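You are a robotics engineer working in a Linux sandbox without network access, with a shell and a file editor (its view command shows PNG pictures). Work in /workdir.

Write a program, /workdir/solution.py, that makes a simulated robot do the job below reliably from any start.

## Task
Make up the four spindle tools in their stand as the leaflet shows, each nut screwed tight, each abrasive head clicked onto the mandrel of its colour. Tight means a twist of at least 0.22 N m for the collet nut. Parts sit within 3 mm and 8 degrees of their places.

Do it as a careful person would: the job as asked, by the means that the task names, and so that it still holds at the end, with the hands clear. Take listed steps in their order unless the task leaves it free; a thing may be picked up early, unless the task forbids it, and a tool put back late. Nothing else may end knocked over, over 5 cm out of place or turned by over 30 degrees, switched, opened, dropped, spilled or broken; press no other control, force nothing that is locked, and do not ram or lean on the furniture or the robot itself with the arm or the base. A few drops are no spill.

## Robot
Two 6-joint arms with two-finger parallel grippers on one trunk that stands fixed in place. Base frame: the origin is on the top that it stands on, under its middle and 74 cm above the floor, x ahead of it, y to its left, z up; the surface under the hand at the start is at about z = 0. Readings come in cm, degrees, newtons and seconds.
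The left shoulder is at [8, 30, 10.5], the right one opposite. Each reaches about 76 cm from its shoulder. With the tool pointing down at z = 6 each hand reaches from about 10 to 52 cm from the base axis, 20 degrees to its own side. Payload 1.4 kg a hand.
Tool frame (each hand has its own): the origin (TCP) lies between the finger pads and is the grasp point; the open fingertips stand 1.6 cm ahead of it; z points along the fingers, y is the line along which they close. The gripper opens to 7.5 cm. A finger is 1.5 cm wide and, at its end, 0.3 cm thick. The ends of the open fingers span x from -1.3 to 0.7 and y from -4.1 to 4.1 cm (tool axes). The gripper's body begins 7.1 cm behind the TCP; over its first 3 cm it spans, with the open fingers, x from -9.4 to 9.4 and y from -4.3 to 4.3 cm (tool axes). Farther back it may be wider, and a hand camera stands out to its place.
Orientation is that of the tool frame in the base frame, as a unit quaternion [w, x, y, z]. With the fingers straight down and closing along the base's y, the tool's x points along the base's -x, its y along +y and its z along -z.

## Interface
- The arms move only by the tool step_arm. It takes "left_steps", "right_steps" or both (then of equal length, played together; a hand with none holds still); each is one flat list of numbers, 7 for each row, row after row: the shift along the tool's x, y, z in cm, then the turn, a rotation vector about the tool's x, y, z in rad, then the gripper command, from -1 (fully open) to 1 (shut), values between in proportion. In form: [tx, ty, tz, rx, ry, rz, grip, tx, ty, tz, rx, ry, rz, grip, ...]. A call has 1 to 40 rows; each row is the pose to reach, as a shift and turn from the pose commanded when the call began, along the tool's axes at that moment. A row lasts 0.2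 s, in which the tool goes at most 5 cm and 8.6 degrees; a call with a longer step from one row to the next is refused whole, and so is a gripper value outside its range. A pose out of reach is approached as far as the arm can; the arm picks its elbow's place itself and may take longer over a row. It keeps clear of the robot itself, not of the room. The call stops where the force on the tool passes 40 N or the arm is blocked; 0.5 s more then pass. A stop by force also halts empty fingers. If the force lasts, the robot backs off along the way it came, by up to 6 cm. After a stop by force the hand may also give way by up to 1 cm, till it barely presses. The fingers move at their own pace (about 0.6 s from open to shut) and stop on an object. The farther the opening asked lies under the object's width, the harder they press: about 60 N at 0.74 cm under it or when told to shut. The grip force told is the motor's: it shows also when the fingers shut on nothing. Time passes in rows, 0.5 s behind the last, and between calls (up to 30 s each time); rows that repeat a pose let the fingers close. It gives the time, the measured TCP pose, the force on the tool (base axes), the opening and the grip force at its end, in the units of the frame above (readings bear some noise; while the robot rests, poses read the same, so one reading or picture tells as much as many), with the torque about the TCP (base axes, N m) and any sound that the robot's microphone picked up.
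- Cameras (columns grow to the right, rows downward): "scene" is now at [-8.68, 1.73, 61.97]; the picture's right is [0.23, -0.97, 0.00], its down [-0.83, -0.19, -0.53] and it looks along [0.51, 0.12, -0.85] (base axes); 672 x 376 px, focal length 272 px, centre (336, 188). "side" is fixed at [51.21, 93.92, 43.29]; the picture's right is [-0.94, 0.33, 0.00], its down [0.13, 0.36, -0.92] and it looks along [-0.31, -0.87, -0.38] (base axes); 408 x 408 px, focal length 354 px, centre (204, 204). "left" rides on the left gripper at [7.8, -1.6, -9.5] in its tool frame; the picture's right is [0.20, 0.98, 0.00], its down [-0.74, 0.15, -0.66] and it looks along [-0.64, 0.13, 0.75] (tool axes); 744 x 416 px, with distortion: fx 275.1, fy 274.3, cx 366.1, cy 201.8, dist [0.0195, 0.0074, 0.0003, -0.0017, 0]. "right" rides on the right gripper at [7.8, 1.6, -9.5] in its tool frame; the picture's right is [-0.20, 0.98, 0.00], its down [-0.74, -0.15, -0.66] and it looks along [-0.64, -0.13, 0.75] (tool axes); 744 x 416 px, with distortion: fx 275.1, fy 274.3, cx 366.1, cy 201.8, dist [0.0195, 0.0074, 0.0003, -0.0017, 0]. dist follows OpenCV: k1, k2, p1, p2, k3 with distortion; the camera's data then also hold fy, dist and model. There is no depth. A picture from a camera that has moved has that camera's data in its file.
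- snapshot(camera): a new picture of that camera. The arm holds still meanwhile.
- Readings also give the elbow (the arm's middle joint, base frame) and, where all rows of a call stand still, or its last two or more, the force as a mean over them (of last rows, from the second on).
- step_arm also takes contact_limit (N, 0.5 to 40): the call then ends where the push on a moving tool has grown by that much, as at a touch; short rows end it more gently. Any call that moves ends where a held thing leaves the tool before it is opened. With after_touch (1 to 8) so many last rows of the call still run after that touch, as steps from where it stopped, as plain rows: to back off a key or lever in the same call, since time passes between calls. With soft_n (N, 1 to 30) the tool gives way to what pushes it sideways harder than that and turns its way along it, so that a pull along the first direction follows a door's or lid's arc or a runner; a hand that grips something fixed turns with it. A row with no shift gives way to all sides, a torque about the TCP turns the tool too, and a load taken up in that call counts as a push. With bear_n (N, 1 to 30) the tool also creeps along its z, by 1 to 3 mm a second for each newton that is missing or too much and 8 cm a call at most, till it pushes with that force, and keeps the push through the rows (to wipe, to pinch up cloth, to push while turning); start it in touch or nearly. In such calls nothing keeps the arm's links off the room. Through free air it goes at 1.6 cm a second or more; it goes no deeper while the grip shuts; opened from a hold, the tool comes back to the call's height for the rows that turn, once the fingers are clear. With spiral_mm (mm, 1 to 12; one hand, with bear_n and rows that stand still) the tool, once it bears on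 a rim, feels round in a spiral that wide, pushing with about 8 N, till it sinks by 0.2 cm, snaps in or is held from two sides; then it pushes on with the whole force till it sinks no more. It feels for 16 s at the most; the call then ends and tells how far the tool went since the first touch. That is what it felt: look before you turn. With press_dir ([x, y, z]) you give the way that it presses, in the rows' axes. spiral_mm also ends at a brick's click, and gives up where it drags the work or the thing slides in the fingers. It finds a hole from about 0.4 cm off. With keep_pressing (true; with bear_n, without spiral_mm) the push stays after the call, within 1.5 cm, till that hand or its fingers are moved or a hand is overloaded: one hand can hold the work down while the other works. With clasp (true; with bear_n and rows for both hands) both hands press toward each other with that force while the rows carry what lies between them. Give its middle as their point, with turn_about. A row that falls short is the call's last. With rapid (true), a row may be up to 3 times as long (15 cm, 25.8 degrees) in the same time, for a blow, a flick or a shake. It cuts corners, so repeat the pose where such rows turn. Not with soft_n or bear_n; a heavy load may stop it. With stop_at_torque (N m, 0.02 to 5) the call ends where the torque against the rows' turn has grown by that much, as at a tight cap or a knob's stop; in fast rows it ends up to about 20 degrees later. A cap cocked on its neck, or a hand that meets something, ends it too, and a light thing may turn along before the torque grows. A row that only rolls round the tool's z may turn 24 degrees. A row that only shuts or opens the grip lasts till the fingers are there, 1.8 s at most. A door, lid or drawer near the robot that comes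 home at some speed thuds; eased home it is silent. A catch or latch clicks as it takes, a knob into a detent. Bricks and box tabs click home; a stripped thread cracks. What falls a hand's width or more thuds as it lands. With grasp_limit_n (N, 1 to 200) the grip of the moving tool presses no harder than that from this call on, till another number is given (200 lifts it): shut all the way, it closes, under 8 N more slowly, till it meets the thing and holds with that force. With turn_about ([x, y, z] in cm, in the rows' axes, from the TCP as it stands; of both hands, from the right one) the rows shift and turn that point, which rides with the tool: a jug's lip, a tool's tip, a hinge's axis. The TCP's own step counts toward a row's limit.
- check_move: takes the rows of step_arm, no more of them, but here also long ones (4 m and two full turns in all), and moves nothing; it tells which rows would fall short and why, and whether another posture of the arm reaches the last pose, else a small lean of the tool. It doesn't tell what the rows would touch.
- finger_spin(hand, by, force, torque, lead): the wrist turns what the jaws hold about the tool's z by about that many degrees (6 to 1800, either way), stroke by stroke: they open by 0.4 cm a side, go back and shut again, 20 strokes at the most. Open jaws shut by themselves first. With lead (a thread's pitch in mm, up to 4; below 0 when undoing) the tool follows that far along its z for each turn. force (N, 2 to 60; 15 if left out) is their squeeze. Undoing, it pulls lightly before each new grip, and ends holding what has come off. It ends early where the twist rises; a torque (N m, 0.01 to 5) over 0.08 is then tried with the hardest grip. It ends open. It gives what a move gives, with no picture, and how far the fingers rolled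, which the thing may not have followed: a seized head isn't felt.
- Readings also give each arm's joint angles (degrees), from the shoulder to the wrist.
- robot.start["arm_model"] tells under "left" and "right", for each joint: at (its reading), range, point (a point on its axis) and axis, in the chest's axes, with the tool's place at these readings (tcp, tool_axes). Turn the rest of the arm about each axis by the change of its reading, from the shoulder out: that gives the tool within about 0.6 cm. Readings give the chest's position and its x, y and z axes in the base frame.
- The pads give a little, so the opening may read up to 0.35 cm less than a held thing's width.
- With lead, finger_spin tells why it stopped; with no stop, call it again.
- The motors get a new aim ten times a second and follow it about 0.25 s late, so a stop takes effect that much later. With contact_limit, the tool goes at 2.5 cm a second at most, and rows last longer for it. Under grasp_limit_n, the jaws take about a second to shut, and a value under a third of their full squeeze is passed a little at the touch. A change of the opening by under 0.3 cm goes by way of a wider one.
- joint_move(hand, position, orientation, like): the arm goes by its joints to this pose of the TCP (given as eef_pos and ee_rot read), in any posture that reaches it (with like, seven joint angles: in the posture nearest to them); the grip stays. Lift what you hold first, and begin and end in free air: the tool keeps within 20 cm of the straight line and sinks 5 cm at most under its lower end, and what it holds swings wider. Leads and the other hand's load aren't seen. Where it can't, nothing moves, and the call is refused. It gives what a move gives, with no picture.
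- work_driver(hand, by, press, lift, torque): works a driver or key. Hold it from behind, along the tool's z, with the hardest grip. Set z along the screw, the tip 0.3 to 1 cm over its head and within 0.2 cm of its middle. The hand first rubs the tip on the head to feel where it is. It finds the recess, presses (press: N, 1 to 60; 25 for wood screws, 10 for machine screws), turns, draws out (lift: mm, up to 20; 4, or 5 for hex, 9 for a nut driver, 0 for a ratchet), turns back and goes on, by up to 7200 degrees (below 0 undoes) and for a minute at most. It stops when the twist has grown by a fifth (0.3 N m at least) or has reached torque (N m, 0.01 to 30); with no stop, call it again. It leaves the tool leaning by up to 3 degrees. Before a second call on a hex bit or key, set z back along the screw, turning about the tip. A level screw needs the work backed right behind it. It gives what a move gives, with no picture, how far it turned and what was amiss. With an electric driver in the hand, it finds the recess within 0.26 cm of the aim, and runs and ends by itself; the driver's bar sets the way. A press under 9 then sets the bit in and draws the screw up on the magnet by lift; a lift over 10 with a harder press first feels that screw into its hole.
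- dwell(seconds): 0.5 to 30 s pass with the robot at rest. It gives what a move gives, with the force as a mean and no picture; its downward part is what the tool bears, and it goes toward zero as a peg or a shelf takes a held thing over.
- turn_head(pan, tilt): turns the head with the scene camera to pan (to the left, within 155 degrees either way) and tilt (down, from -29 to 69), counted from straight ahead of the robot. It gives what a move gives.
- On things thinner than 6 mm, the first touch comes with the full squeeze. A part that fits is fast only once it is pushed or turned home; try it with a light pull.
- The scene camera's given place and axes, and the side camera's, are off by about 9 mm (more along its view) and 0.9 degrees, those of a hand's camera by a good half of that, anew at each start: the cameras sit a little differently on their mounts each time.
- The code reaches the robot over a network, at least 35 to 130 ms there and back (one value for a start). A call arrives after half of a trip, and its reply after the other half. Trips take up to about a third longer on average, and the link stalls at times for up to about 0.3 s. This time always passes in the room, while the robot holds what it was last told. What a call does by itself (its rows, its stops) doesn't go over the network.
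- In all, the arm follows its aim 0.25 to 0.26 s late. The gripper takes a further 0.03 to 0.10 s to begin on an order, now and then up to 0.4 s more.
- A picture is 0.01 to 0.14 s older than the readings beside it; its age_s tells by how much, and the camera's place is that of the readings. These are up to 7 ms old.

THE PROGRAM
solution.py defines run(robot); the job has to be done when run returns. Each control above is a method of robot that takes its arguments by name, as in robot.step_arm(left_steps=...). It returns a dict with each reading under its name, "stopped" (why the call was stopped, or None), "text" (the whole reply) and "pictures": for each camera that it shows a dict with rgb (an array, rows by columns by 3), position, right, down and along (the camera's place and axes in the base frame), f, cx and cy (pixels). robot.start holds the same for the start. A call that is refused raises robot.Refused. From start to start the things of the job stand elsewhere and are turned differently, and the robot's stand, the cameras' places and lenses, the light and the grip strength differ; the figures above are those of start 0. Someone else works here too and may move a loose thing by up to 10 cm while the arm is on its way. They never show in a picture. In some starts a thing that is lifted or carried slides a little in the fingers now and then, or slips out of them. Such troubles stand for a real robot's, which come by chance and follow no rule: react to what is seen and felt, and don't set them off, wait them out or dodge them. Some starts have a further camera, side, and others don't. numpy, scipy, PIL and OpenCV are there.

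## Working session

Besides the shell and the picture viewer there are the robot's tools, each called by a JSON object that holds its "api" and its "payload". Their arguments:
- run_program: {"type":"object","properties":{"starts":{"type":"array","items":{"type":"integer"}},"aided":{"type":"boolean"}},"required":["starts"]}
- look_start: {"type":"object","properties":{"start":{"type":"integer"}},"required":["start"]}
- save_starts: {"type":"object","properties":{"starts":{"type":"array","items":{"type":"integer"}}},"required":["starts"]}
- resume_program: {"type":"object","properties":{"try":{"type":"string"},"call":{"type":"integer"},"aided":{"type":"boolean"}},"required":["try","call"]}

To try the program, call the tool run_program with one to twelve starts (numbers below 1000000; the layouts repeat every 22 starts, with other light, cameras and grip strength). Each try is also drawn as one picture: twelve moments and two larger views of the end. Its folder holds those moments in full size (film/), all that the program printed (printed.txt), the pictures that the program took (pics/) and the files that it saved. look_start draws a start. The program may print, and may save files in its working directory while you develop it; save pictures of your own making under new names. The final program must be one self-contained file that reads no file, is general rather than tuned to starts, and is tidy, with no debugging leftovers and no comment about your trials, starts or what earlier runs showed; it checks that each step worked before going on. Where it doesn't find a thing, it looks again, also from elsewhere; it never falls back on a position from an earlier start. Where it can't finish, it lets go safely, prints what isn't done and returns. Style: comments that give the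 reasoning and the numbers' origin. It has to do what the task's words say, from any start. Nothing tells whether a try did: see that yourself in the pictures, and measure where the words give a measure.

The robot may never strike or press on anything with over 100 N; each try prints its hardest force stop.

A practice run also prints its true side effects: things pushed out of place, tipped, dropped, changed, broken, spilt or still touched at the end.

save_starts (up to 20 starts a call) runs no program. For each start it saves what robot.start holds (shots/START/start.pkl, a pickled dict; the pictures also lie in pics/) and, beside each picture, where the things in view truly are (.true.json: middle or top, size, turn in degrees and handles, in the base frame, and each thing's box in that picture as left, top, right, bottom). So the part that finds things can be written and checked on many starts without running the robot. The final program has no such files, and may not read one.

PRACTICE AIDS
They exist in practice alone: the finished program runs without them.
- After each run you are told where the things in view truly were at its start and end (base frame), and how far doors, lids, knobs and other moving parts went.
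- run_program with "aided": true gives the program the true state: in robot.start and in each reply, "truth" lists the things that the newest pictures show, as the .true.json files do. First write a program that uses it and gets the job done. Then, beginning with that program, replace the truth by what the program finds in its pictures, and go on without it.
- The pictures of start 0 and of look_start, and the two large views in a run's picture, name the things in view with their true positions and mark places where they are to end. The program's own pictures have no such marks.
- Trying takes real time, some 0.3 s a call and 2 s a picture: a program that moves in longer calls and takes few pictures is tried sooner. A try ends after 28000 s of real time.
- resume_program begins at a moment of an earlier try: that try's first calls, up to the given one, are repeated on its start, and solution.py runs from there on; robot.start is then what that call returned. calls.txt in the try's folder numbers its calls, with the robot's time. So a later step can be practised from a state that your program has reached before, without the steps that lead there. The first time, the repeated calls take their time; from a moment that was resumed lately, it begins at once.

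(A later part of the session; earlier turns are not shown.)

```bash
cd /workdir; cat src/e_search.py src/f_planning.py
```

```text
# ---------------------------------------------------------------------------------------------
# Finding things: a pose is scored by how much better the pictures' colours are explained with
# the body there than without it.
# ---------------------------------------------------------------------------------------------

def even_directions(count):
    z = (np.arange(count) + .5) / count * 2 - 1
    angle = np.arange(count) * np.pi * (3 - np.sqrt(5))
    return np.c_[np.sqrt(1 - z * z) * np.cos(angle), np.sqrt(1 - z * z) * np.sin(angle), z]


SIGHTS = even_directions(160)
TABLE_FRONT, TABLE_BACK, TABLE_HALF = -6, 77, 64            # the stand is in the middle of its length


def probes_of(shape):
    """For each line of sight: points spread over what shows, their materials, and the area that
    each stands for. Felt tells little, so it gets few points."""
    if shape.probes is None:
        centre, radius = shape.ball
        random, count, found = np.random.default_rng(0), 64 if radius < 6 else 200, []
        for sight in SIGHTS:
            across = np.linalg.svd(sight[None])[2][1:]
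            flat = (shape.points - centre) @ across.T
            aims = centre + random.uniform(flat.min(0), flat.max(0), (12 * count, 2)) @ across
            rays = Rays(centre + 200 * sight, unit(aims - centre - 200 * sight), table=False)
            rays.add(shape, np.eye(4))
            hits = np.flatnonzero(rays.index == 0)
            rarity = np.where(rays.material[hits] == MATERIAL.felt, 6, 1)
            kept = np.resize(np.flatnonzero(np.arange(len(hits)) % rarity == 0), count)
            found.append((rays.points()[hits[kept]], rays.material[hits[kept]],
                          np.ptp(flat, axis=0).prod() * len(hits) / len(aims) * rarity[kept] / rarity[kept].mean()))
        shape.probes = [np.array(part) for part in zip(*found)]
    return shape.probes


def resting(shape, x, y, floor, tilt, heading, spin):
    """Poses with the shape's middle over (x, y) and its lowest point at the floor's height."""
    poses = turn(Z, heading) @ turn(Y, tilt) @ turn(Z, spin - heading)
    lowest = (poses[..., Z, :3] @ shape.points[::2].T).min(-1)
    middle = poses[..., :3, :3] @ shape.ball[0]
    poses[..., :3, 3] = np.stack([x - middle[..., X], y - middle[..., Y], floor - lowest], -1)
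    return poses


def heights(x, y, bodies):
    """The height of whatever is uppermost at these places."""
    eye = np.array([np.mean(x), np.mean(y), 900.])
    return Rays(eye, unit(np.c_[x, y, 0 * x] - eye), [(b, b.pose) for b in bodies]).points()[:, Z]


class Search:
    STRIDE = 3                              # pixels between the rays that draw the known scene

    def __init__(self, world, views):
        self.world, self.drawn = world, {}
        for view in views:
            scene = world.frozen().stage(view)
            rays = self.drawn[view] = view.cast(view.lattice(self.STRIDE), scene)
            x, y, _ = rays.points().T
            middle = next((place(b.pose)[Y] for b in world.bodies if b.kind == 'stand'), y)
            rays.material[(rays.index < 0) & (x > TABLE_BACK)] = MATERIAL.wall
            rays.material[(rays.index < 0) & ((x < TABLE_FRONT) | (abs(y - middle) > TABLE_HALF))] = MATERIAL.room

    def add(self, body):
        for rays in self.drawn.values():
            rays.add(body.shape, body.pose)

    def sample(self, view, points):
        """At points: whether the view shows them, their colour cells, and the material known there."""
        rays, pixels = self.drawn[view], view.project(points)
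        columns, rows = (view.size - 1 - self.STRIDE // 2) // self.STRIDE + 1
        cell = np.clip((pixels + .5) / self.STRIDE, 0, (columns - 1, rows - 1)).astype(np.int32)
        ray = cell[..., 1] * columns + cell[..., 0]
        shown = view.shows(pixels) & (rays.material[ray] != MATERIAL.robot)
        shown &= norm(points - rays.eye) < rays.depth[ray] + .5
        return shown, view.cells_at(pixels), rays.material[ray]

    def gain(self, shape, poses, rough=False):
        """For each pose the gain in log odds times area, and the area that showed. Rough poses
        get fewer probes, and are forgiven for those that miss."""
        points, materials, areas = probes_of(shape)
        probes, worst = (points.shape[1] // 3, -1) if rough else (None, -4)
        gain, area = np.zeros(len(poses)), np.zeros(len(poses))
        middles = carry(poses, shape.ball[0][None])[:, 0]
        for view, rays in self.drawn.items():
            distance = norm(rays.eye - middles)
            near = view.shows(view.project(middles), -view.focal[0] * shape.ball[1] / distance[:, None])
            near = np.flatnonzero(near)
            for batch in np.array_split(near, len(near) // 3000 + 1):
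                sight = np.einsum('nij,ni->nj', poses[batch, :3, :3], rays.eye - middles[batch])
                sight = (sight @ SIGHTS.T).argmax(1)
                shown, cells, known = self.sample(view, carry(poses[batch], points[sight, :probes]))
                material = materials[sight, :probes]
                shown &= (material != MATERIAL.felt) | (known == MATERIAL.blue)     # else it does not stand out
                weight = shown * areas[sight, :probes] * np.minimum(1, 40 / distance[batch, None])  # far views blur
                gain[batch] += (weight * np.clip(ODDS[material, cells] - ODDS[known, cells], worst, 4)).mean(1)
                area[batch] += weight.mean(1)
        return gain, area

    def oddness(self, x, y, z):
        """The share of the views in which a point has a colour that the known scene lacks."""
        points, odd, seen = np.stack(np.broadcast_arrays(x, y, z), -1), 0, 0
        for view in self.drawn:
            shown, cells, known = self.sample(view, points)
            shown &= known != MATERIAL.room
            odd, seen = odd + shown * (ODDS[known, cells] < 2), seen + shown
        return odd / np.maximum(seen, 1)

    def polish(self, shape, start, scatter):
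        """Climbs from the arguments of resting() to the best pose nearby."""
        best, scatter = np.array(start, float), np.array(scatter, float)
        for count in (300, 200, 120, 120, 120, 120, 120, 120):
            tries = best + self.world.random.normal(size=(count, 6)) * scatter
            tries[:, 2] = np.maximum(tries[:, 2], 0)
            elite = tries[np.argsort(-self.gain(shape, resting(shape, *tries.T))[0])[:12]]
            best, scatter = elite.mean(0), .7 * elite.std(0) + .35 * scatter
        return self.rate(shape, resting(shape, *best))

    def rate(self, shape, pose):
        gain, area = self.gain(shape, pose[None])
        return SimpleNamespace(pose=pose, gain=gain[0], merit=gain[0] / (area[0] + .5))

    def best(self, shape, starts, scatter, count):
        """The best few distinct poses, each polished, from many rows of arguments of resting()."""
        if not len(starts):
            return []
        gain, found = self.gain(shape, resting(shape, *starts.T), rough=True)[0], []
        for _ in range(count):
            start = starts[gain.argmax()]
            if gain.max() <= 0:
                break
            found.append(self.polish(shape, start, scatter))
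            if 0 < start[3] < np.pi:        # it lies, and may do so end for end
                found.append(self.polish(shape, start + (0, 0, 0, 0, np.pi, 0), scatter))
            gain[norm(starts[:, :2] - start[:2]) < 3] = 0
            gain[gaps(starts[:, None, :3] + UP * .5, 0, [(shape, found[-1].pose)], -FAR) < .15 * shape.radius] = 0
        return sorted(found, key=lambda f: -f.gain)

    def fixtures(self, kind):
        """Candidates for a fixture, which stands flat and turned no more than 40 degrees."""
        shape = SHAPES[kind]
        x, y = grid(np.arange(10, 75, 1.5), np.arange(-70, 70, 1.5))
        odd = self.oddness(x, y, shape.height * .6) > .4
        k, spin = grid(np.flatnonzero(odd), np.arange(-40, 41, 8) * DEG)
        found = self.best(shape, np.c_[x[k], y[k], np.zeros((len(k), 3)), spin], (1, 1, 0, 0, 0, .07), 4)
        # A place that shows in many views gains most; one that fits has the best merit.
        return sorted((f for f in found if f.merit > 1), key=lambda f: -f.merit**3 * f.gain)

    def check(self, kind, pose, sigmas):
        """Fits a candidate's edges in its nearest views. Gives the body and the share that held."""
        world = self.world.frozen()
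        body = world.add(Body(kind, pose), sigmas)
        probes = carry(pose, body.shape.points[::len(body.shape.points) // 30 + 1])
        views = [view for view in self.drawn if self.sample(view, probes)[0].mean() > .6]
        views = sorted(views, key=lambda view: norm(place(view.pose) - place(pose)))[:3]
        for view in views[::-1]:
            world.fit(view, [body])
        counts, shares = np.transpose([world.fit(view, [body]).get(body, (0, 0)) for view in views] + [(1, 0)])
        return body, counts @ shares / counts.sum()

    def parts(self, kind, count, x, y, tumbled=False, likely=()):
        """Candidates for a loose part over these points or at likely poses, best first. Only a
        part that has tumbled may stand on its head."""
        shape = SHAPES[kind]
        floor = heights(x, y, [b for b in self.world.bodies if b.kind in LANDMARKS])
        if kind == 'felt bob':              # only a sliver of its hub stands out: try everywhere
            k, tilt = grid(np.arange(len(x)), (0, np.pi)[:1 + tumbled])
            found = self.best(shape, np.c_[x[k], y[k], floor[k], tilt, 0 * k, 0 * k], (.4, .4, 0, 0, 0, 0), 5)
        else:
            odd = self.oddness(x, y, floor + .6 * shape.height)
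            k, tilt = grid(np.flatnonzero(odd > .2), (0, np.pi)[:1 + tumbled])
            starts = np.c_[x[k], y[k], floor[k] + .2, tilt, 0 * k, 0 * k]
            found = self.best(shape, starts, (.5, .5, .4, .12, 1.5, 1.5), count + 2)
        odd = self.oddness(x, y, floor + .8 * shape.radius)
        k, heading = grid(np.flatnonzero(odd > .4), np.arange(0, 360, 30) * DEG)
        starts = np.c_[x[k], y[k], floor[k], 0 * k + 84 * DEG, heading, heading]
        found += self.best(shape, starts, (.5, .5, .1, .2, .2, 1.), count // 2 + 2)
        found += [self.rate(shape, pose) for pose in likely]
        found = [f for f in found if f.merit > .4 and (tumbled or tilt_of(f.pose) < 120 * DEG)]
        for f in found:
            f.body, f.share = self.check(kind, *at_rest(kind, f.pose, self.world.bodies))
        return sorted(found, key=lambda f: -f.merit * f.share**3 * f.gain**.3)


def floors(body, others):
    """The heights of the table and the fixtures under a part and just round it."""
    angles = np.arange(0, 360, 30) * DEG
    x, y = (body.middle()[:2] + (body.shape.radius + .3) * np.c_[np.cos(angles), np.sin(angles)]).T
    slabs = [Body(b.kind, b.pose, Shape(b.shape.solids[0])) for b in others if b.kind in LANDMARKS]
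    return np.unique(heights(x, y, slabs).round(1))


def at_rest(kind, pose, others):
    """A rough pose of a loose part put straight if it stands, and the spreads of its errors."""
    if tilt_of(pose) > 9 * DEG:
        return pose, spread(.25, .2, 4, 8)
    body, z = Body(kind, pose), place(pose)[Z]
    floor = min(floors(body, others), key=lambda floor: abs(floor - z))
    pose = shift((*body.middle()[:2], floor if floor < 1 and z < 2 else z)) @ turn(Z, heading_of(pose))
    return pose, spread(.25, .01, .2, 15) if place(pose)[Z] < .1 else spread(.25, .1, 1.5, 15)


# ---------------------------------------------------------------------------------------------
# Planning. The arm is a set of balls; a ball's distance from a convex solid is taken as its
# largest distance from any face's plane, which is never too optimistic.
# ---------------------------------------------------------------------------------------------

FULL_OPENING = 7.5
FAR = 3.                                    # gaps wider than this are all the same
HIGH = np.array([-15, 5, -45, 0]) * DEG     # shoulder to wrist: the hand drawn in, 30 cm up
PARKED = {name: np.r_[np.sign(y) * 60 * DEG, HIGH, 0] for name, (_, y, _) in BASES.items()}
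OVERHEAD = 11.                              # clears the tallest loose thing, a chuck on a strip
FINGER_GAPS = (.7, .5, .35)                 # between each open finger and the part, as room allows

# How high on itself each part is held, how far ahead of the TCP, and how wide it is there.
# The collet is taken by the very tips, which must stay above the chuck that it goes into.
GRIPS = {kind: SimpleNamespace(height=height, depth=depth, width=width)
         for kinds, height, depth, width in (
             (['chuck'], 8.3, .5, 3.2), (['collet'], 2.65, 1.2, 2.38), (['nut'], 1.1, .9, 4.22),
             (['router bit', 'red mandrel', 'blue mandrel', 'yellow mandrel'], 5.8, .6, .98),
             (['flap wheel'], 2.7, .8, 4.36), (['felt bob'], 2.5, .8, 3.2), (['disc pad'], 2.65, .8, 5))
         for kind in kinds}
LEANS, SPINS = np.arange(-136, 140, 4) * DEG, np.arange(0, 360, 10) * DEG


def grasp_of(kind, lean, spin, depth=None):
    """The tool in a part's frame. The fingers close across the part's axis, come from the side
    opposite to spin, and lean away from that axis, the camera's side lowest."""
    grip = GRIPS[kind]
    return (shift(UP * grip.height) @ turn(Z, spin) @ turn(Y, -lean) @ DOWN @
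            shift((.1, 0, -(depth or grip.depth))))


def pinch(shape, grasps):
    """For each grasp, the middle and the width of what lies between the fingers, and by how much
    that width hangs on the hand's aim: a sure grasp is the same 2 mm farther in or out."""
    points = np.vstack([shape.points, probes_of(shape)[0].reshape(-1, 3)[::25]])
    x, y, z = np.moveaxis(carry(inverse(grasps), points), -1, 0)
    inside = np.minimum(np.minimum(1.66 - z, .56 - x), (x - .9 * z + 2.05) / 1.35)  # of a finger's outline
    y = np.where(z > -4.5, y, FULL_OPENING)                 # what would touch the palm does not fit
    (low, high), (sure_low, sure_high) = ((np.where(inside > margin, y, FAR).min(1), np.where(inside > margin, y, -FAR).max(1))
                                          for margin in (-.25, .2))
    return (low + high) / 2, high - low, (high - sure_high) + (sure_low - low)


def hand_balls(arm, width):
    """Rows of x, y, z and radius in the tool frame; away from the tips they are padded."""
    balls = []
    for z, back, count, inner, thick in ((1.5, -.6, 3, 0, .32), (.8, -1.3, 4, 0, .42),
                                         (0, -2, 4, 0, .56), (-1, -2.9, 4, 0, .85),
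                                         (-2, -3.9, 4, .1, 1.25), (-3.3, -5.4, 4, .2, 1.85),
                                         (-4.6, -8, 5, .3, 2.4), (-5.8, -9.8, 6, .2, 2.75)):
        balls += [(x, side * (width + inner + thick) / 2, z, (thick - inner) / 2) for side in (-1, 1)
                  for x in np.linspace(back + thick / 3, .56 - thick / 3, count)]
    balls += [(x, y, -7.6, 1.7) for x in np.linspace(-8.5, -.4, 5) for y in (-3.1, -1, 1, 3.1)]
    side = place(CAMERA_MOUNTS[arm.name])[Y]
    balls += [(8.5, side, -10.8, 2.1)] + [(x, side * (x + 4) / 12, -11.7, 1.4) for x in (0, 2, 4, 6)]
    return np.array(balls + [(-8, 0, -9.8, 2.3), (-4.4, 0, -11.5, 3.7), (-4.4, 0, -15.5, 3.7)])


LIMB_BALLS = {1: np.array([(0, 0, z, 4.2) for z in (3, 9, 15, 21, 26.4)]),
              2: np.array([(x, 0, 6 * min(x / 6, 1), 4.5) for x in (6, 12, 18, 24.5)]),
              3: np.array([(0, 0, -7, 4.2), (6.7, 0, -6.7, 4.7)])}


def load_balls(shape, in_hand):
    """Points on a held part's rims."""
    points = shape.points[::2]
    return np.c_[carry(in_hand, points), np.zeros(len(points))]


def gaps(centres, radii, obstacles, floor=0.):
    """The smallest gap, for each row of balls, to the floor and the obstacles."""
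    flat, radius = centres.reshape(-1, 3), np.resize(radii, centres.size // 3)
    x, y, z = np.ascontiguousarray(flat.T)
    gap = np.minimum(z - radius - floor, FAR)
    for shape, pose in obstacles:
        corners = carry(pose, shape.points)
        low, high = corners.min(0) - FAR, corners.max(0) + FAR
        near = np.flatnonzero((y + radius > low[Y]) & (y - radius < high[Y]))
        near = near[(z[near] - radius[near] < high[Z]) & (x[near] + radius[near] > low[X]) &
                    (x[near] - radius[near] < high[X])]
        if len(near):
            local = (flat[near] - place(pose)) @ pose[:3, :3]
            apart = np.min([(local @ s.planes[:, :3].T + s.planes[:, 3]).max(1) for s in shape.solids], 0)
            gap[near] = np.minimum(gap[near], apart - radius[near])
    return gap.reshape(centres.shape[:-1]).min(-1)


def overlap(one, other):
    """Whether the axis of either body runs through the other."""
    return any(gaps(carry(a.pose, np.outer((.2, .5, .8), UP * a.shape.height)), 0, [(b.shape, b.pose)], -FAR) < .2
               for a, b in ((one, other), (other, one)))


def self_gap(arm, joints, hand):
    """How far a hand's balls are from where the robot refuses to go; it judges by its readings."""
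    frames = shift(BASES[arm.name]) @ chain(joints)
    return np.min([gaps(carry(inverse(frame) @ frames[:, 6], hand[:, :3]), hand[:, 3], [(shape, np.eye(4))], -99)
                   for frame, shape in [(np.eye(4), KEEP_OUT)] + [(frames[:, k], s) for k, s in OWN_LIMBS.items()]], 0)


def above(arm, joints):
    """The joints 7 cm straight up, leaning outward as far as the wrist then needs; a list of one or none."""
    tool, across = arm.tool(joints), np.array([np.sin(joints[0]), -np.cos(joints[0]), 0])
    found = arm.joints_for(np.array([nudged(tool, np.r_[7 * UP, across * lean * DEG]) for lean in range(0, 41, 5)]))
    return list(found[joint_room(found) > 3 * DEG][:1])


def worth_seeing(points, cameras, near):
    """How well a hand's camera sees each point from each pose: best from close by and above."""
    local = carry(inverse(cameras), points)
    across, down = (local[..., k] / np.maximum(local[..., Z], .1) for k in (X, Y))
    # The picture spans 1.3 by 0.72 each way; the fingers fill a wedge from its middle down.
    shown = (abs(across) < 1.2) & (abs(down) < .66) & (down < np.maximum(-.2, abs(across) - .7))
    distance = norm(local)
    steep = np.clip(2 * (place(cameras)[:, Z:] - points[:, Z]) / distance - .4, 0, 1)
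    return (shown * np.minimum(1, near / distance) * steep / (1 + .3 * across**2)).astype(np.float32)


class Planner:
    def __init__(self, world):
        self.world, self.clutter = world, []

    def obstacles(self, arm, without):
        """What an arm may run into: the things, and the other arm. To be without that is to have it parked."""
        bodies = [b for b in self.world.bodies + self.clutter if b not in without and b.holder is not arm]
        other = self.world.other(arm)
        frames = other.frames(PARKED[other.name] if other in without else other.joints)
        limbs = [(shape, frames[k]) for k, shape in LIMBS.items()] + [(STALK, frames[6])]
        limbs += [(shape, frames[6] @ shift((0, side * other.width / 2, 0))) for side, shape in FINGERS.items()]
        return [(b.shape, self.world.pose_of(b)) for b in bodies] + [(FOOTINGS, np.eye(4))], limbs

    def clearance(self, arm, joints, width, load=None, without=()):
        """At each row of joints the gap round the arm, and the height of its lowest point.
        The load is a held part's balls."""
        frames, hand = arm.frames(joints), hand_balls(arm, width)
        hand = hand if load is None else np.vstack([hand, load])
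        balls = {6: hand, 2: LIMB_BALLS[2], 3: LIMB_BALLS[3]}
        centres = np.concatenate([carry(frames[:, k], b[:, :3]) for k, b in balls.items()], 1)
        radii = np.concatenate([b[:, 3] for b in balls.values()])
        things, limbs = self.obstacles(arm, without)
        # The robot keeps its arms a centimetre farther apart than they are thick.
        gap = np.minimum(gaps(centres, radii, things), gaps(centres, radii + 1, limbs, -99))
        own = self_gap(arm, joints, hand)   # has its margin built in, so it only has to be positive
        return np.where(own > 0, gap, np.minimum(gap, own)), (centres[..., Z] - radii).min(1)

    def path(self, arm, goal, width):
        """Corners of a free path in joint space: straight if it can be, else by way of height.
        Since things may have been moved, it keeps overhead except near its ends."""
        load = load_balls(arm.load.shape, arm.load.pose) if arm.load else None
        start = arm.joints
        end_gaps, end_lows = self.clearance(arm, np.array([start, goal]), width, load)

        def grade(corners):
            """3 for a roomy path overhead, 2 for a roomy one, 1 for a tight one, 0 if it is blocked."""
            joints = np.vstack([np.linspace(a, b, int(abs(b - a).max() / (2 * DEG)) + 2)
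                                for a, b in zip(corners, corners[1:])])
            tips = place(arm.tool(joints))
            off = tips[:, None] - tips[[0, -1]]
            gap, low = self.clearance(arm, joints, width, load)
            # Near its ends a path cannot be asked for more room than the ends have.
            tight, roomy = ((gap > (end_gaps - .2 * abs(end_gaps) - .05 + growth * norm(off)).min(1).clip(max=most)).all()
                            for growth, most in ((.05, .7), (.2, 2.5)))
            high = (low > (end_lows - 1 + .5 * norm(off[..., :2])).min(1).clip(max=OVERHEAD)).all()
            return int(tight) + roomy + (roomy and high)

        def raised(joints, part):
            return np.r_[joints[0], joints[1:5] + part * (HIGH - joints[1:5]), joints[5]]

        ways = [[]] + [[raised((start + goal) / 2, part)] for part in (.3, .6)]
        outs, ins = ([[], above(arm, end)] + [[raised(end, part)] for part in (.3, .6, 1)] +
                     [above(arm, end) + [raised(end, 1)]] for end in (start, goal))
        ways += [out + into[::-1] for out in outs for into in ins]
        ways.sort(key=lambda way: abs(np.diff([start, *way, goal], axis=0)).max(1).sum() + .2 * len(way))
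        for _ in range(40):
            wander = self.world.random.normal(size=(2, 6)) * (.2, .15, .15, .3, .3, .5)
            way = np.array([raised(start, .5), raised(goal, .5)]) + wander
            ways.append(list(np.clip(way, JOINT_LOW + .1, JOINT_HIGH - .1)))
        best, found = 0, None
        for way in ways:
            best, found = max((best, found), (grade([start, *way, goal]), way + [goal]), key=lambda b: b[0])
            if best == 3:
                break
        return found

    def viewpoint(self, arm, points, weights, near, around=None):
        """Corners of a path to where the hand's camera sees the most weight of these points, and
        what each is worth from there. Closer than near is worth no more. If joints are given to
        stay around, the view is sought there."""
        random = self.world.random
        if around is None:
            towards = points[weights > 0] - BASES[arm.name]
            bearings = (np.arctan2(towards[:, Y], towards[:, X]) / DEG).clip(-140, 140)
            low = (max(bearings.min() - 40, -130), -40, -50, -70, -50, -112)
            high = (min(bearings.max() + 40, 130), 70, 60, -5, 50, 112)
            joints, around, hurry = random.uniform(low, high, (12000, 6)) * DEG, arm.joints, .06
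        else:
            joints, hurry = around + (random.normal(size=(4000, 6)) * (6, 14, 14, 18, 10, 15) - (0, 10, 5, 0, 0, 0)) * DEG, .4
        cameras = arm.tool(joints) @ arm.mount()
        keep = (cameras[:, Z, Z] < -.4) & (place(cameras)[:, Z] > OVERHEAD + 7) & (joint_room(joints) > 3 * DEG)
        joints, cameras = joints[keep], cameras[keep]
        worth = np.vstack([worth_seeing(points, batch, near) for batch in np.array_split(cameras, 30)])
        best = np.argsort(-worth @ weights * (1 - hurry * abs(joints - around).max(1)))[:600]
        for batch in np.array_split(best, 6) if len(best) > 5 else ():
            gap, low = self.clearance(arm, joints[batch], FULL_OPENING)
            for k in batch[(gap >= FAR - .5) & (low > OVERHEAD + 1.5)][:2]:
                way = self.path(arm, joints[k], FULL_OPENING)
                if way and worth[k] @ weights > 0:
                    return way, worth[k]
        return None, 0 * weights

    def strain(self, arm, body, tools, rise, width=None, blocked=np.inf):
        """The cost of each pose of the tool round a body, as the hand comes down from a height and
        goes up again: infinite where a joint comes near its stop, and from blocked upward where
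        the hand is too near to anything."""
        width = (width or GRIPS[body.kind].width) + 2 * FINGER_GAPS[-1]
        hand, cost = hand_balls(arm, width), np.full(len(tools), np.inf)
        able = np.flatnonzero((carry(tools, hand[:, :3])[..., Z] - hand[:, 3]).min(1) > .1)
        joints = arm.joints_for(shift(np.outer((0, .5, 1), UP * rise))[:, None] @ tools[able])
        room = joint_room(joints).min(0) / DEG
        able, joints, room = able[room > 4], joints[:, room > 4], room[room > 4]
        if len(able):
            gap = self.clearance(arm, joints.reshape(-1, 6), width, without=(body, self.world.other(arm)))[0]
            gap = gap.reshape(3, -1).min(0)
            # An arm that is nearly straight needs large, uncertain joint moves for small steps.
            straight = np.maximum(-joints[..., 2].min(0) / DEG - 35, 0) / 15
            cost[able] = np.where(gap > .1, 8 / room + .25 / np.clip(gap, .1, 1) + straight, blocked + 20 * (.1 - gap))
        return cost

    def opening(self, arm, body, joints, width):
        """How far to open the fingers round a body, so that they are as clear of it as of all else."""
        def room(gap):
            around = self.clearance(arm, joints[None], width + 2 * gap, without=(body, self.world.other(arm)))[0][0]
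            return min(gap, around + .1)
        return width + 2 * max(FINGER_GAPS, key=lambda gap: room(gap) + .1 * gap)
```

```bash
cd /workdir; cat src/g_motion.py src/h_survey.py
```

```text
# ---------------------------------------------------------------------------------------------
# Driving the robot. Every move is given from the measured pose, so that whatever the soft
# joints left over from the move before is made up for.
# ---------------------------------------------------------------------------------------------

class Trouble(Exception):
    """A step did not work as it should."""


def row_share(joints):
    """The steps between rows of joints, as shares of the 5 cm and 8.6 degrees that a row may go."""
    tools = chain(joints)[:, 6]
    steps = as_step(inverse(tools[:-1]) @ tools[1:])
    return np.maximum(norm(steps[:, :3]) / 4.5, norm(steps[:, 3:]) / (8.3 * DEG))


class Driver:
    def __init__(self, robot):
        self.robot, self.world = robot, World()
        self.planner, self.arms = Planner(self.world), list(self.world.arms.values())
        self.opening = {arm: FULL_OPENING for arm in self.arms}
        self.views, self.heard = [], ''
        self.read(robot.start)

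    def read(self, reply):
        self.reply = reply
        self.heard += ' '.join(line for line in reply['text'].split('\n') if line.startswith('heard'))
        for arm in self.arms:
            arm.read(reply)
        return reply

    def rows(self, arm, joints, **options):
        """Plays rows of joint readings, 0.2 s each, and returns why they stopped, if they did."""
        joints = np.vstack([arm.joints, joints])
        parts = row_share(joints).astype(int) + 1
        joints = np.vstack([np.linspace(a, b, n + 1)[1:] for a, b, n in zip(joints, joints[1:], parts)])
        origin, tools = chain(arm.joints)[6], chain(joints)[:, 6]
        grip = 1 - 2 * self.opening[arm] / FULL_OPENING
        for first in range(0, len(tools), 40):
            steps = as_step(inverse(origin) @ tools[first:first + 40])
            options[arm.name + '_steps'] = np.c_[steps, np.full(len(steps), grip)].ravel().tolist()
            if self.read(self.robot.step_arm(**options))['stopped']:
                break
            origin = tools[first:first + 40][-1]
        if arm.load and arm.width < .3:
            raise Trouble(f'the {arm.load.kind} slipped out of the fingers')
        if 'would meet' in self.reply['text']:
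            raise Trouble(f'the {arm.name} arm would have met the robot')
        return self.reply['stopped']

    def follow(self, arm, corners):
        """Runs along a planned path, easing into each corner, since the arm lags by 0.25 s."""
        rows, start = [], arm.joints
        for end in corners:
            for count in itertools.count(2):
                t = np.linspace(0, 1, count + 1)[:, None]
                joints = start + (end - start) * (t - .13 * np.sin(2 * np.pi * t))
                if row_share(joints).max() < 1:
                    break
            rows, start = rows + list(joints[1:]), end
        if self.rows(arm, rows):
            raise Trouble(f'the {arm.name} arm was stopped on its way: {self.reply["stopped"]}')

    def travel(self, arm, joints):
        way = self.planner.path(arm, joints, max(arm.width, self.opening[arm]))
        if not way:
            raise Trouble(f'no free path for the {arm.name} arm')
        self.follow(arm, way)

    def slide(self, arm, tool, step=1.2, rest=0, **options):
        """Moves the tool straight to a true pose, by so many cm a row."""
        start = arm.tool()
        change = np.r_[place(tool) - place(start), as_step(tool @ inverse(start))[3:]]
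        count = int(max(norm(change[:3]) / step, norm(change[3:]) / (6 * DEG))) + 1
        joints = arm.joints_for(np.array([nudged(start, change * min(k / count, 1))
                                          for k in range(1, count + rest + 1)]))
        if joint_room(joints).min() < 0:
            raise Trouble(f'the {arm.name} arm cannot reach')
        return self.rows(arm, joints, **options)

    def grip(self, arm, opening, **options):
        self.opening[arm] = min(opening, FULL_OPENING)
        self.rows(arm, [arm.joints] * 2, **options)
        return arm.width

    def park(self, arm):
        """Draws the arm in and swings it outward, where it is out of the way and out of view."""
        if abs(arm.joints - PARKED[arm.name]).max() > 3 * DEG:
            self.travel(arm, PARKED[arm.name])

    def picture(self, camera):
        view = self.world.view(camera, self.robot.snapshot(camera=camera)['pictures'][camera])
        self.views.append(view)
        return view

    def look(self, camera, **options):
        return self.world.fit(self.picture(camera), **options)

    def head_picture(self, point):
        pan = np.arctan2(point[Y], point[X] + 16) / DEG         # the head turns 16 cm behind the origin
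        self.read(self.robot.turn_head(pan=float(pan), tilt=56.))
        return self.picture('scene')


# ---------------------------------------------------------------------------------------------
# Getting to know the bench, and keeping track of what lies on it.
# ---------------------------------------------------------------------------------------------

# Large things first: what they explain in the pictures is then not taken for something small.
NEEDED = {'chuck': 4, 'flap wheel': 1, 'disc pad': 1, 'nut': 4, 'collet': 4, 'felt bob': 1,
          **dict.fromkeys(SHANKS.values(), 1)}
SURE = .5           # a part that is there shows over 0.6 of its edges, an empty place under 0.4


class Surveyor(Driver):
    def __init__(self, robot):
        super().__init__(robot)
        self.stand, self.fast, self.tumbled = None, [], set()   # fast: the parts in the stand
        self.lost = []                      # parts that are no longer where they were believed

    def all(self, kind):
        return [body for body in self.world.bodies if body.kind == kind]

    def missing(self):
        return {kind: count - len(self.all(kind)) for kind, count in NEEDED.items() if count > len(self.all(kind))}

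    def bench(self, spacing, centres=(), radius=np.inf):
        """Points on the table within the arms' reach, or those of them near some centres."""
        x, y = grid(np.arange(TABLE_FRONT + 3, TABLE_BACK, spacing),
                    place(self.stand.pose)[Y] + np.arange(-TABLE_HALF, TABLE_HALF + 1, spacing))
        reach = np.min([np.hypot(x - bx, y - by) for bx, by, _ in BASES.values()], 0)
        near = np.min([np.hypot(x - cx, y - cy) for cx, cy, _ in centres] or [0 * x], 0)
        return np.c_[x, y, 0 * x][(5 < reach) & (reach < 66) & (near < radius)]

    def rise(self):
        """Lifts both hands straight up, before anything is known of what stands round them."""
        for arm in self.arms:
            for joints in above(arm, arm.joints):
                self.slide(arm, arm.tool(joints), 2.5)
            self.park(arm)

    def find_stand(self):
        for spread_out in (18, 0, 36):
            for y in {-spread_out, spread_out}:
                self.head_picture((30, y))
            search = Search(self.world, self.views)
            for kind in ('stand', 'block'):
                for found in search.fixtures(kind)[:1]:
                    if found.merit > 1.5 and not self.all(kind):
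                        search.add(self.world.add(Body(kind, found.pose), spread(2, 0, 0, 3)))
            if self.all('stand'):
                self.stand, = self.all('stand')
                # Until the leaflet is found it may be anywhere from 16 cm behind the stand on.
                self.planner.clutter = [Body('leaflet', self.stand.pose @ shift((16, y, 0))) for y in (-40, 0, 40)]
                return self.refit()
        raise Trouble('the stand was not found')

    def find_fixtures(self):
        """The blue fixtures look alike, so each place goes to the kind whose edges fit it best."""
        search, sigmas, candidates = self.refit(), spread(.5, 0, 0, 2), []
        for kind in LANDMARKS:
            for found in search.fixtures(kind) if not self.all(kind) else ():
                found.body, found.share = search.check(kind, found.pose, sigmas)
                candidates.append(found)
        for found in sorted(candidates, key=lambda f: -f.share * f.merit):
            if found.share > SURE and not any(b.kind == found.body.kind or overlap(b, found.body) for b in self.world.bodies):
                self.world.add(found.body, sigmas)
        self.find_leaflet(search)

    def find_leaflet(self, search):
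        """It stands behind the stand. Paper is much like the wall, so its edges have the last word."""
        x, y, spin = grid(np.arange(14, 36, 1.5), np.arange(-30, 31, 2.), np.arange(-20, 21, 4) * DEG)
        poses, sigmas = self.stand.pose @ shift(np.c_[x, y, 0 * x]) @ turn(Z, spin), spread(1, 0, 0, 3)
        best = poses[np.argsort(-search.gain(SHAPES['leaflet'], poses)[0])[:12]]
        body, share = max((search.check('leaflet', pose, sigmas) for pose in best), key=lambda found: found[1])
        if share > SURE - .1:
            self.world.add(body, sigmas / 2)
            self.planner.clutter = []

    def marks(self):
        return np.vstack([carry(b.pose, b.shape.solids[0].points) for b in self.world.bodies if b.kind in LANDMARKS])

    def calibrate(self, arm):
        """A hand's camera learns its arm's errors on the fixtures."""
        marks, learnt = self.marks(), 0
        for _ in range(10):
            weights = self.world.random.uniform(.3, 1, len(marks))
            way, _ = self.planner.viewpoint(arm, marks, weights, 35)
            if way:
                self.follow(arm, way)
                learnt += bool(self.look(arm.name, fingers=True))
            if learnt == 2:
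                return
        raise Trouble(f'the {arm.name} camera could not be matched to the stand')

    def scan(self, arm, cells, need, most):
        """Takes pictures of cells on the table for as long as a view is worth a good part of what
        they still need, which is counted down. A fixture in view keeps the picture's pose right."""
        marks, mine = self.marks(), cells[:, Y] * BASES[arm.name][Y] > 0
        enough = min(len(cells) * .2, 28)
        for _ in range(most):
            weights = np.r_[need.clip(0) * (.3 + mine), np.full(len(marks), .4 * enough / len(marks))]
            if weights[:len(cells)].sum() < enough:
                break
            way, worth = self.planner.viewpoint(arm, np.vstack([cells, marks]), weights, 28)
            if worth[:len(cells)] @ weights[:len(cells)] < enough:
                break
            self.follow(arm, way)
            self.look(arm.name)
            need -= worth[:len(cells)]

    def refit(self):
        """Old pictures again, with all that has been learnt since."""
        for view in self.views:
            self.world.fit(view)
        return Search(self.world, [view for view in self.views if view.fitted])

    def survey(self):
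        self.rise()
        self.find_stand()
        cells = self.bench(4.)
        need = np.full(len(cells), 2.2)
        for arm in self.arms:
            self.calibrate(arm)
            # The arm is over the middle now, so the head sees where it was parked.
            self.world.fit(self.head_picture((20, 1.5 * BASES[arm.name][Y])))
            self.scan(arm, cells, need, 10)
            self.park(arm)
        if 'side' in self.robot.start['pictures']:
            self.look('side')
        self.find_fixtures()
        self.find_parts()
        self.restock()

    def find_parts(self):
        search, slots = self.refit(), self.slots()
        if slots:
            gains = np.array([search.gain(SHAPES[kind], np.array(slots))[0] for kind in SHANKS.values()])
            order = max(itertools.permutations(range(4)), key=lambda order: gains[range(4), order].sum())
            for kind, k in zip(SHANKS.values(), order):
                search.add(self.world.add(Body(kind, slots[k]), spread(.08, .05, 1, 0)))
        self.take_stock(search, self.bench(.8))

    def slots(self):
        return [rack.pose @ shift((0, y, RACK_FLOOR)) for rack in self.all('rack') for y in RACK_SLOTS]

    def homes(self, kind):
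        """Poses off the table in which a kind of part may be found."""
        return self.slots() if kind in SHANKS.values() else []

    def take_stock(self, search, points, last=False):
        """Adds the missing parts to the world, as far as they show over these points. In the last
        resort the right colours make up for poor edges; each part is confirmed before it is taken."""
        for kind, count in self.missing().items():
            likely = [b.pose for b in self.lost if b.kind == kind] + self.homes(kind)
            for found in search.parts(kind, count, points[:, X], points[:, Y], kind in self.tumbled, likely):
                others = [b for b in self.world.bodies if b.kind in NEEDED and not b.holder and
                          (b.kind == kind or b not in self.fast)]
                sure = found.share > SURE or (last and found.share > .35 and found.merit > 2.2)
                if sure and kind in self.missing() and not any(overlap(found.body, b) for b in others):
                    pose, sigmas = at_rest(kind, found.body.pose, self.world.bodies)
                    search.add(self.world.add(Body(kind, pose), sigmas))
        self.lost = [body for body in self.lost if body.kind in self.missing()]

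    def restock(self):
        """Looks for missing parts with new pictures, in widening circles round their last places."""
        for attempt, radius in enumerate((13, 26, np.inf, np.inf)):
            self.views = self.views[:0] if len(self.views) > 8 or radius < 20 else self.views
            centres = [body.middle() for body in self.lost]
            if not self.missing():
                break
            if not centres and radius < np.inf:
                continue
            cells = self.bench(3. if radius < 20 else 4., centres, radius)
            need = np.full(len(cells), 1.8)
            for arm in sorted(self.arms, key=lambda arm: norm(cells - BASES[arm.name]).mean()):
                if (need > .5).mean() > .1:
                    self.park(self.world.other(arm))
                    self.scan(arm, cells, need, 8)
            self.take_stock(Search(self.world, [view for view in self.views if view.fitted]),
                            self.bench(.8, centres, radius), attempt == 3)
        self.lost = []

    def lose(self, body):
        if body.holder:
            body.pose, body.holder.load, body.holder = self.world.pose_of(body), None, None
            self.tumbled.add(body.kind)
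        self.world.remove(body)
        self.lost.append(body)

    def audit(self, seen):
        """Loose parts whose edges and colours both are gone from the last picture have been
        moved. They are sought in that same picture first."""
        view = self.views[-1]
        for body, (count, share) in seen.items():
            if body.kind in NEEDED and body not in self.fast and not body.holder and count > 30 and share < .4:
                world = self.world.frozen()
                world.bodies.remove(body)
                if Search(world, [view]).rate(body.shape, body.pose).merit < .8:
                    self.lose(body)
                    self.take_stock(Search(self.world, [view]), self.bench(.8, [body.middle()], 13))
```

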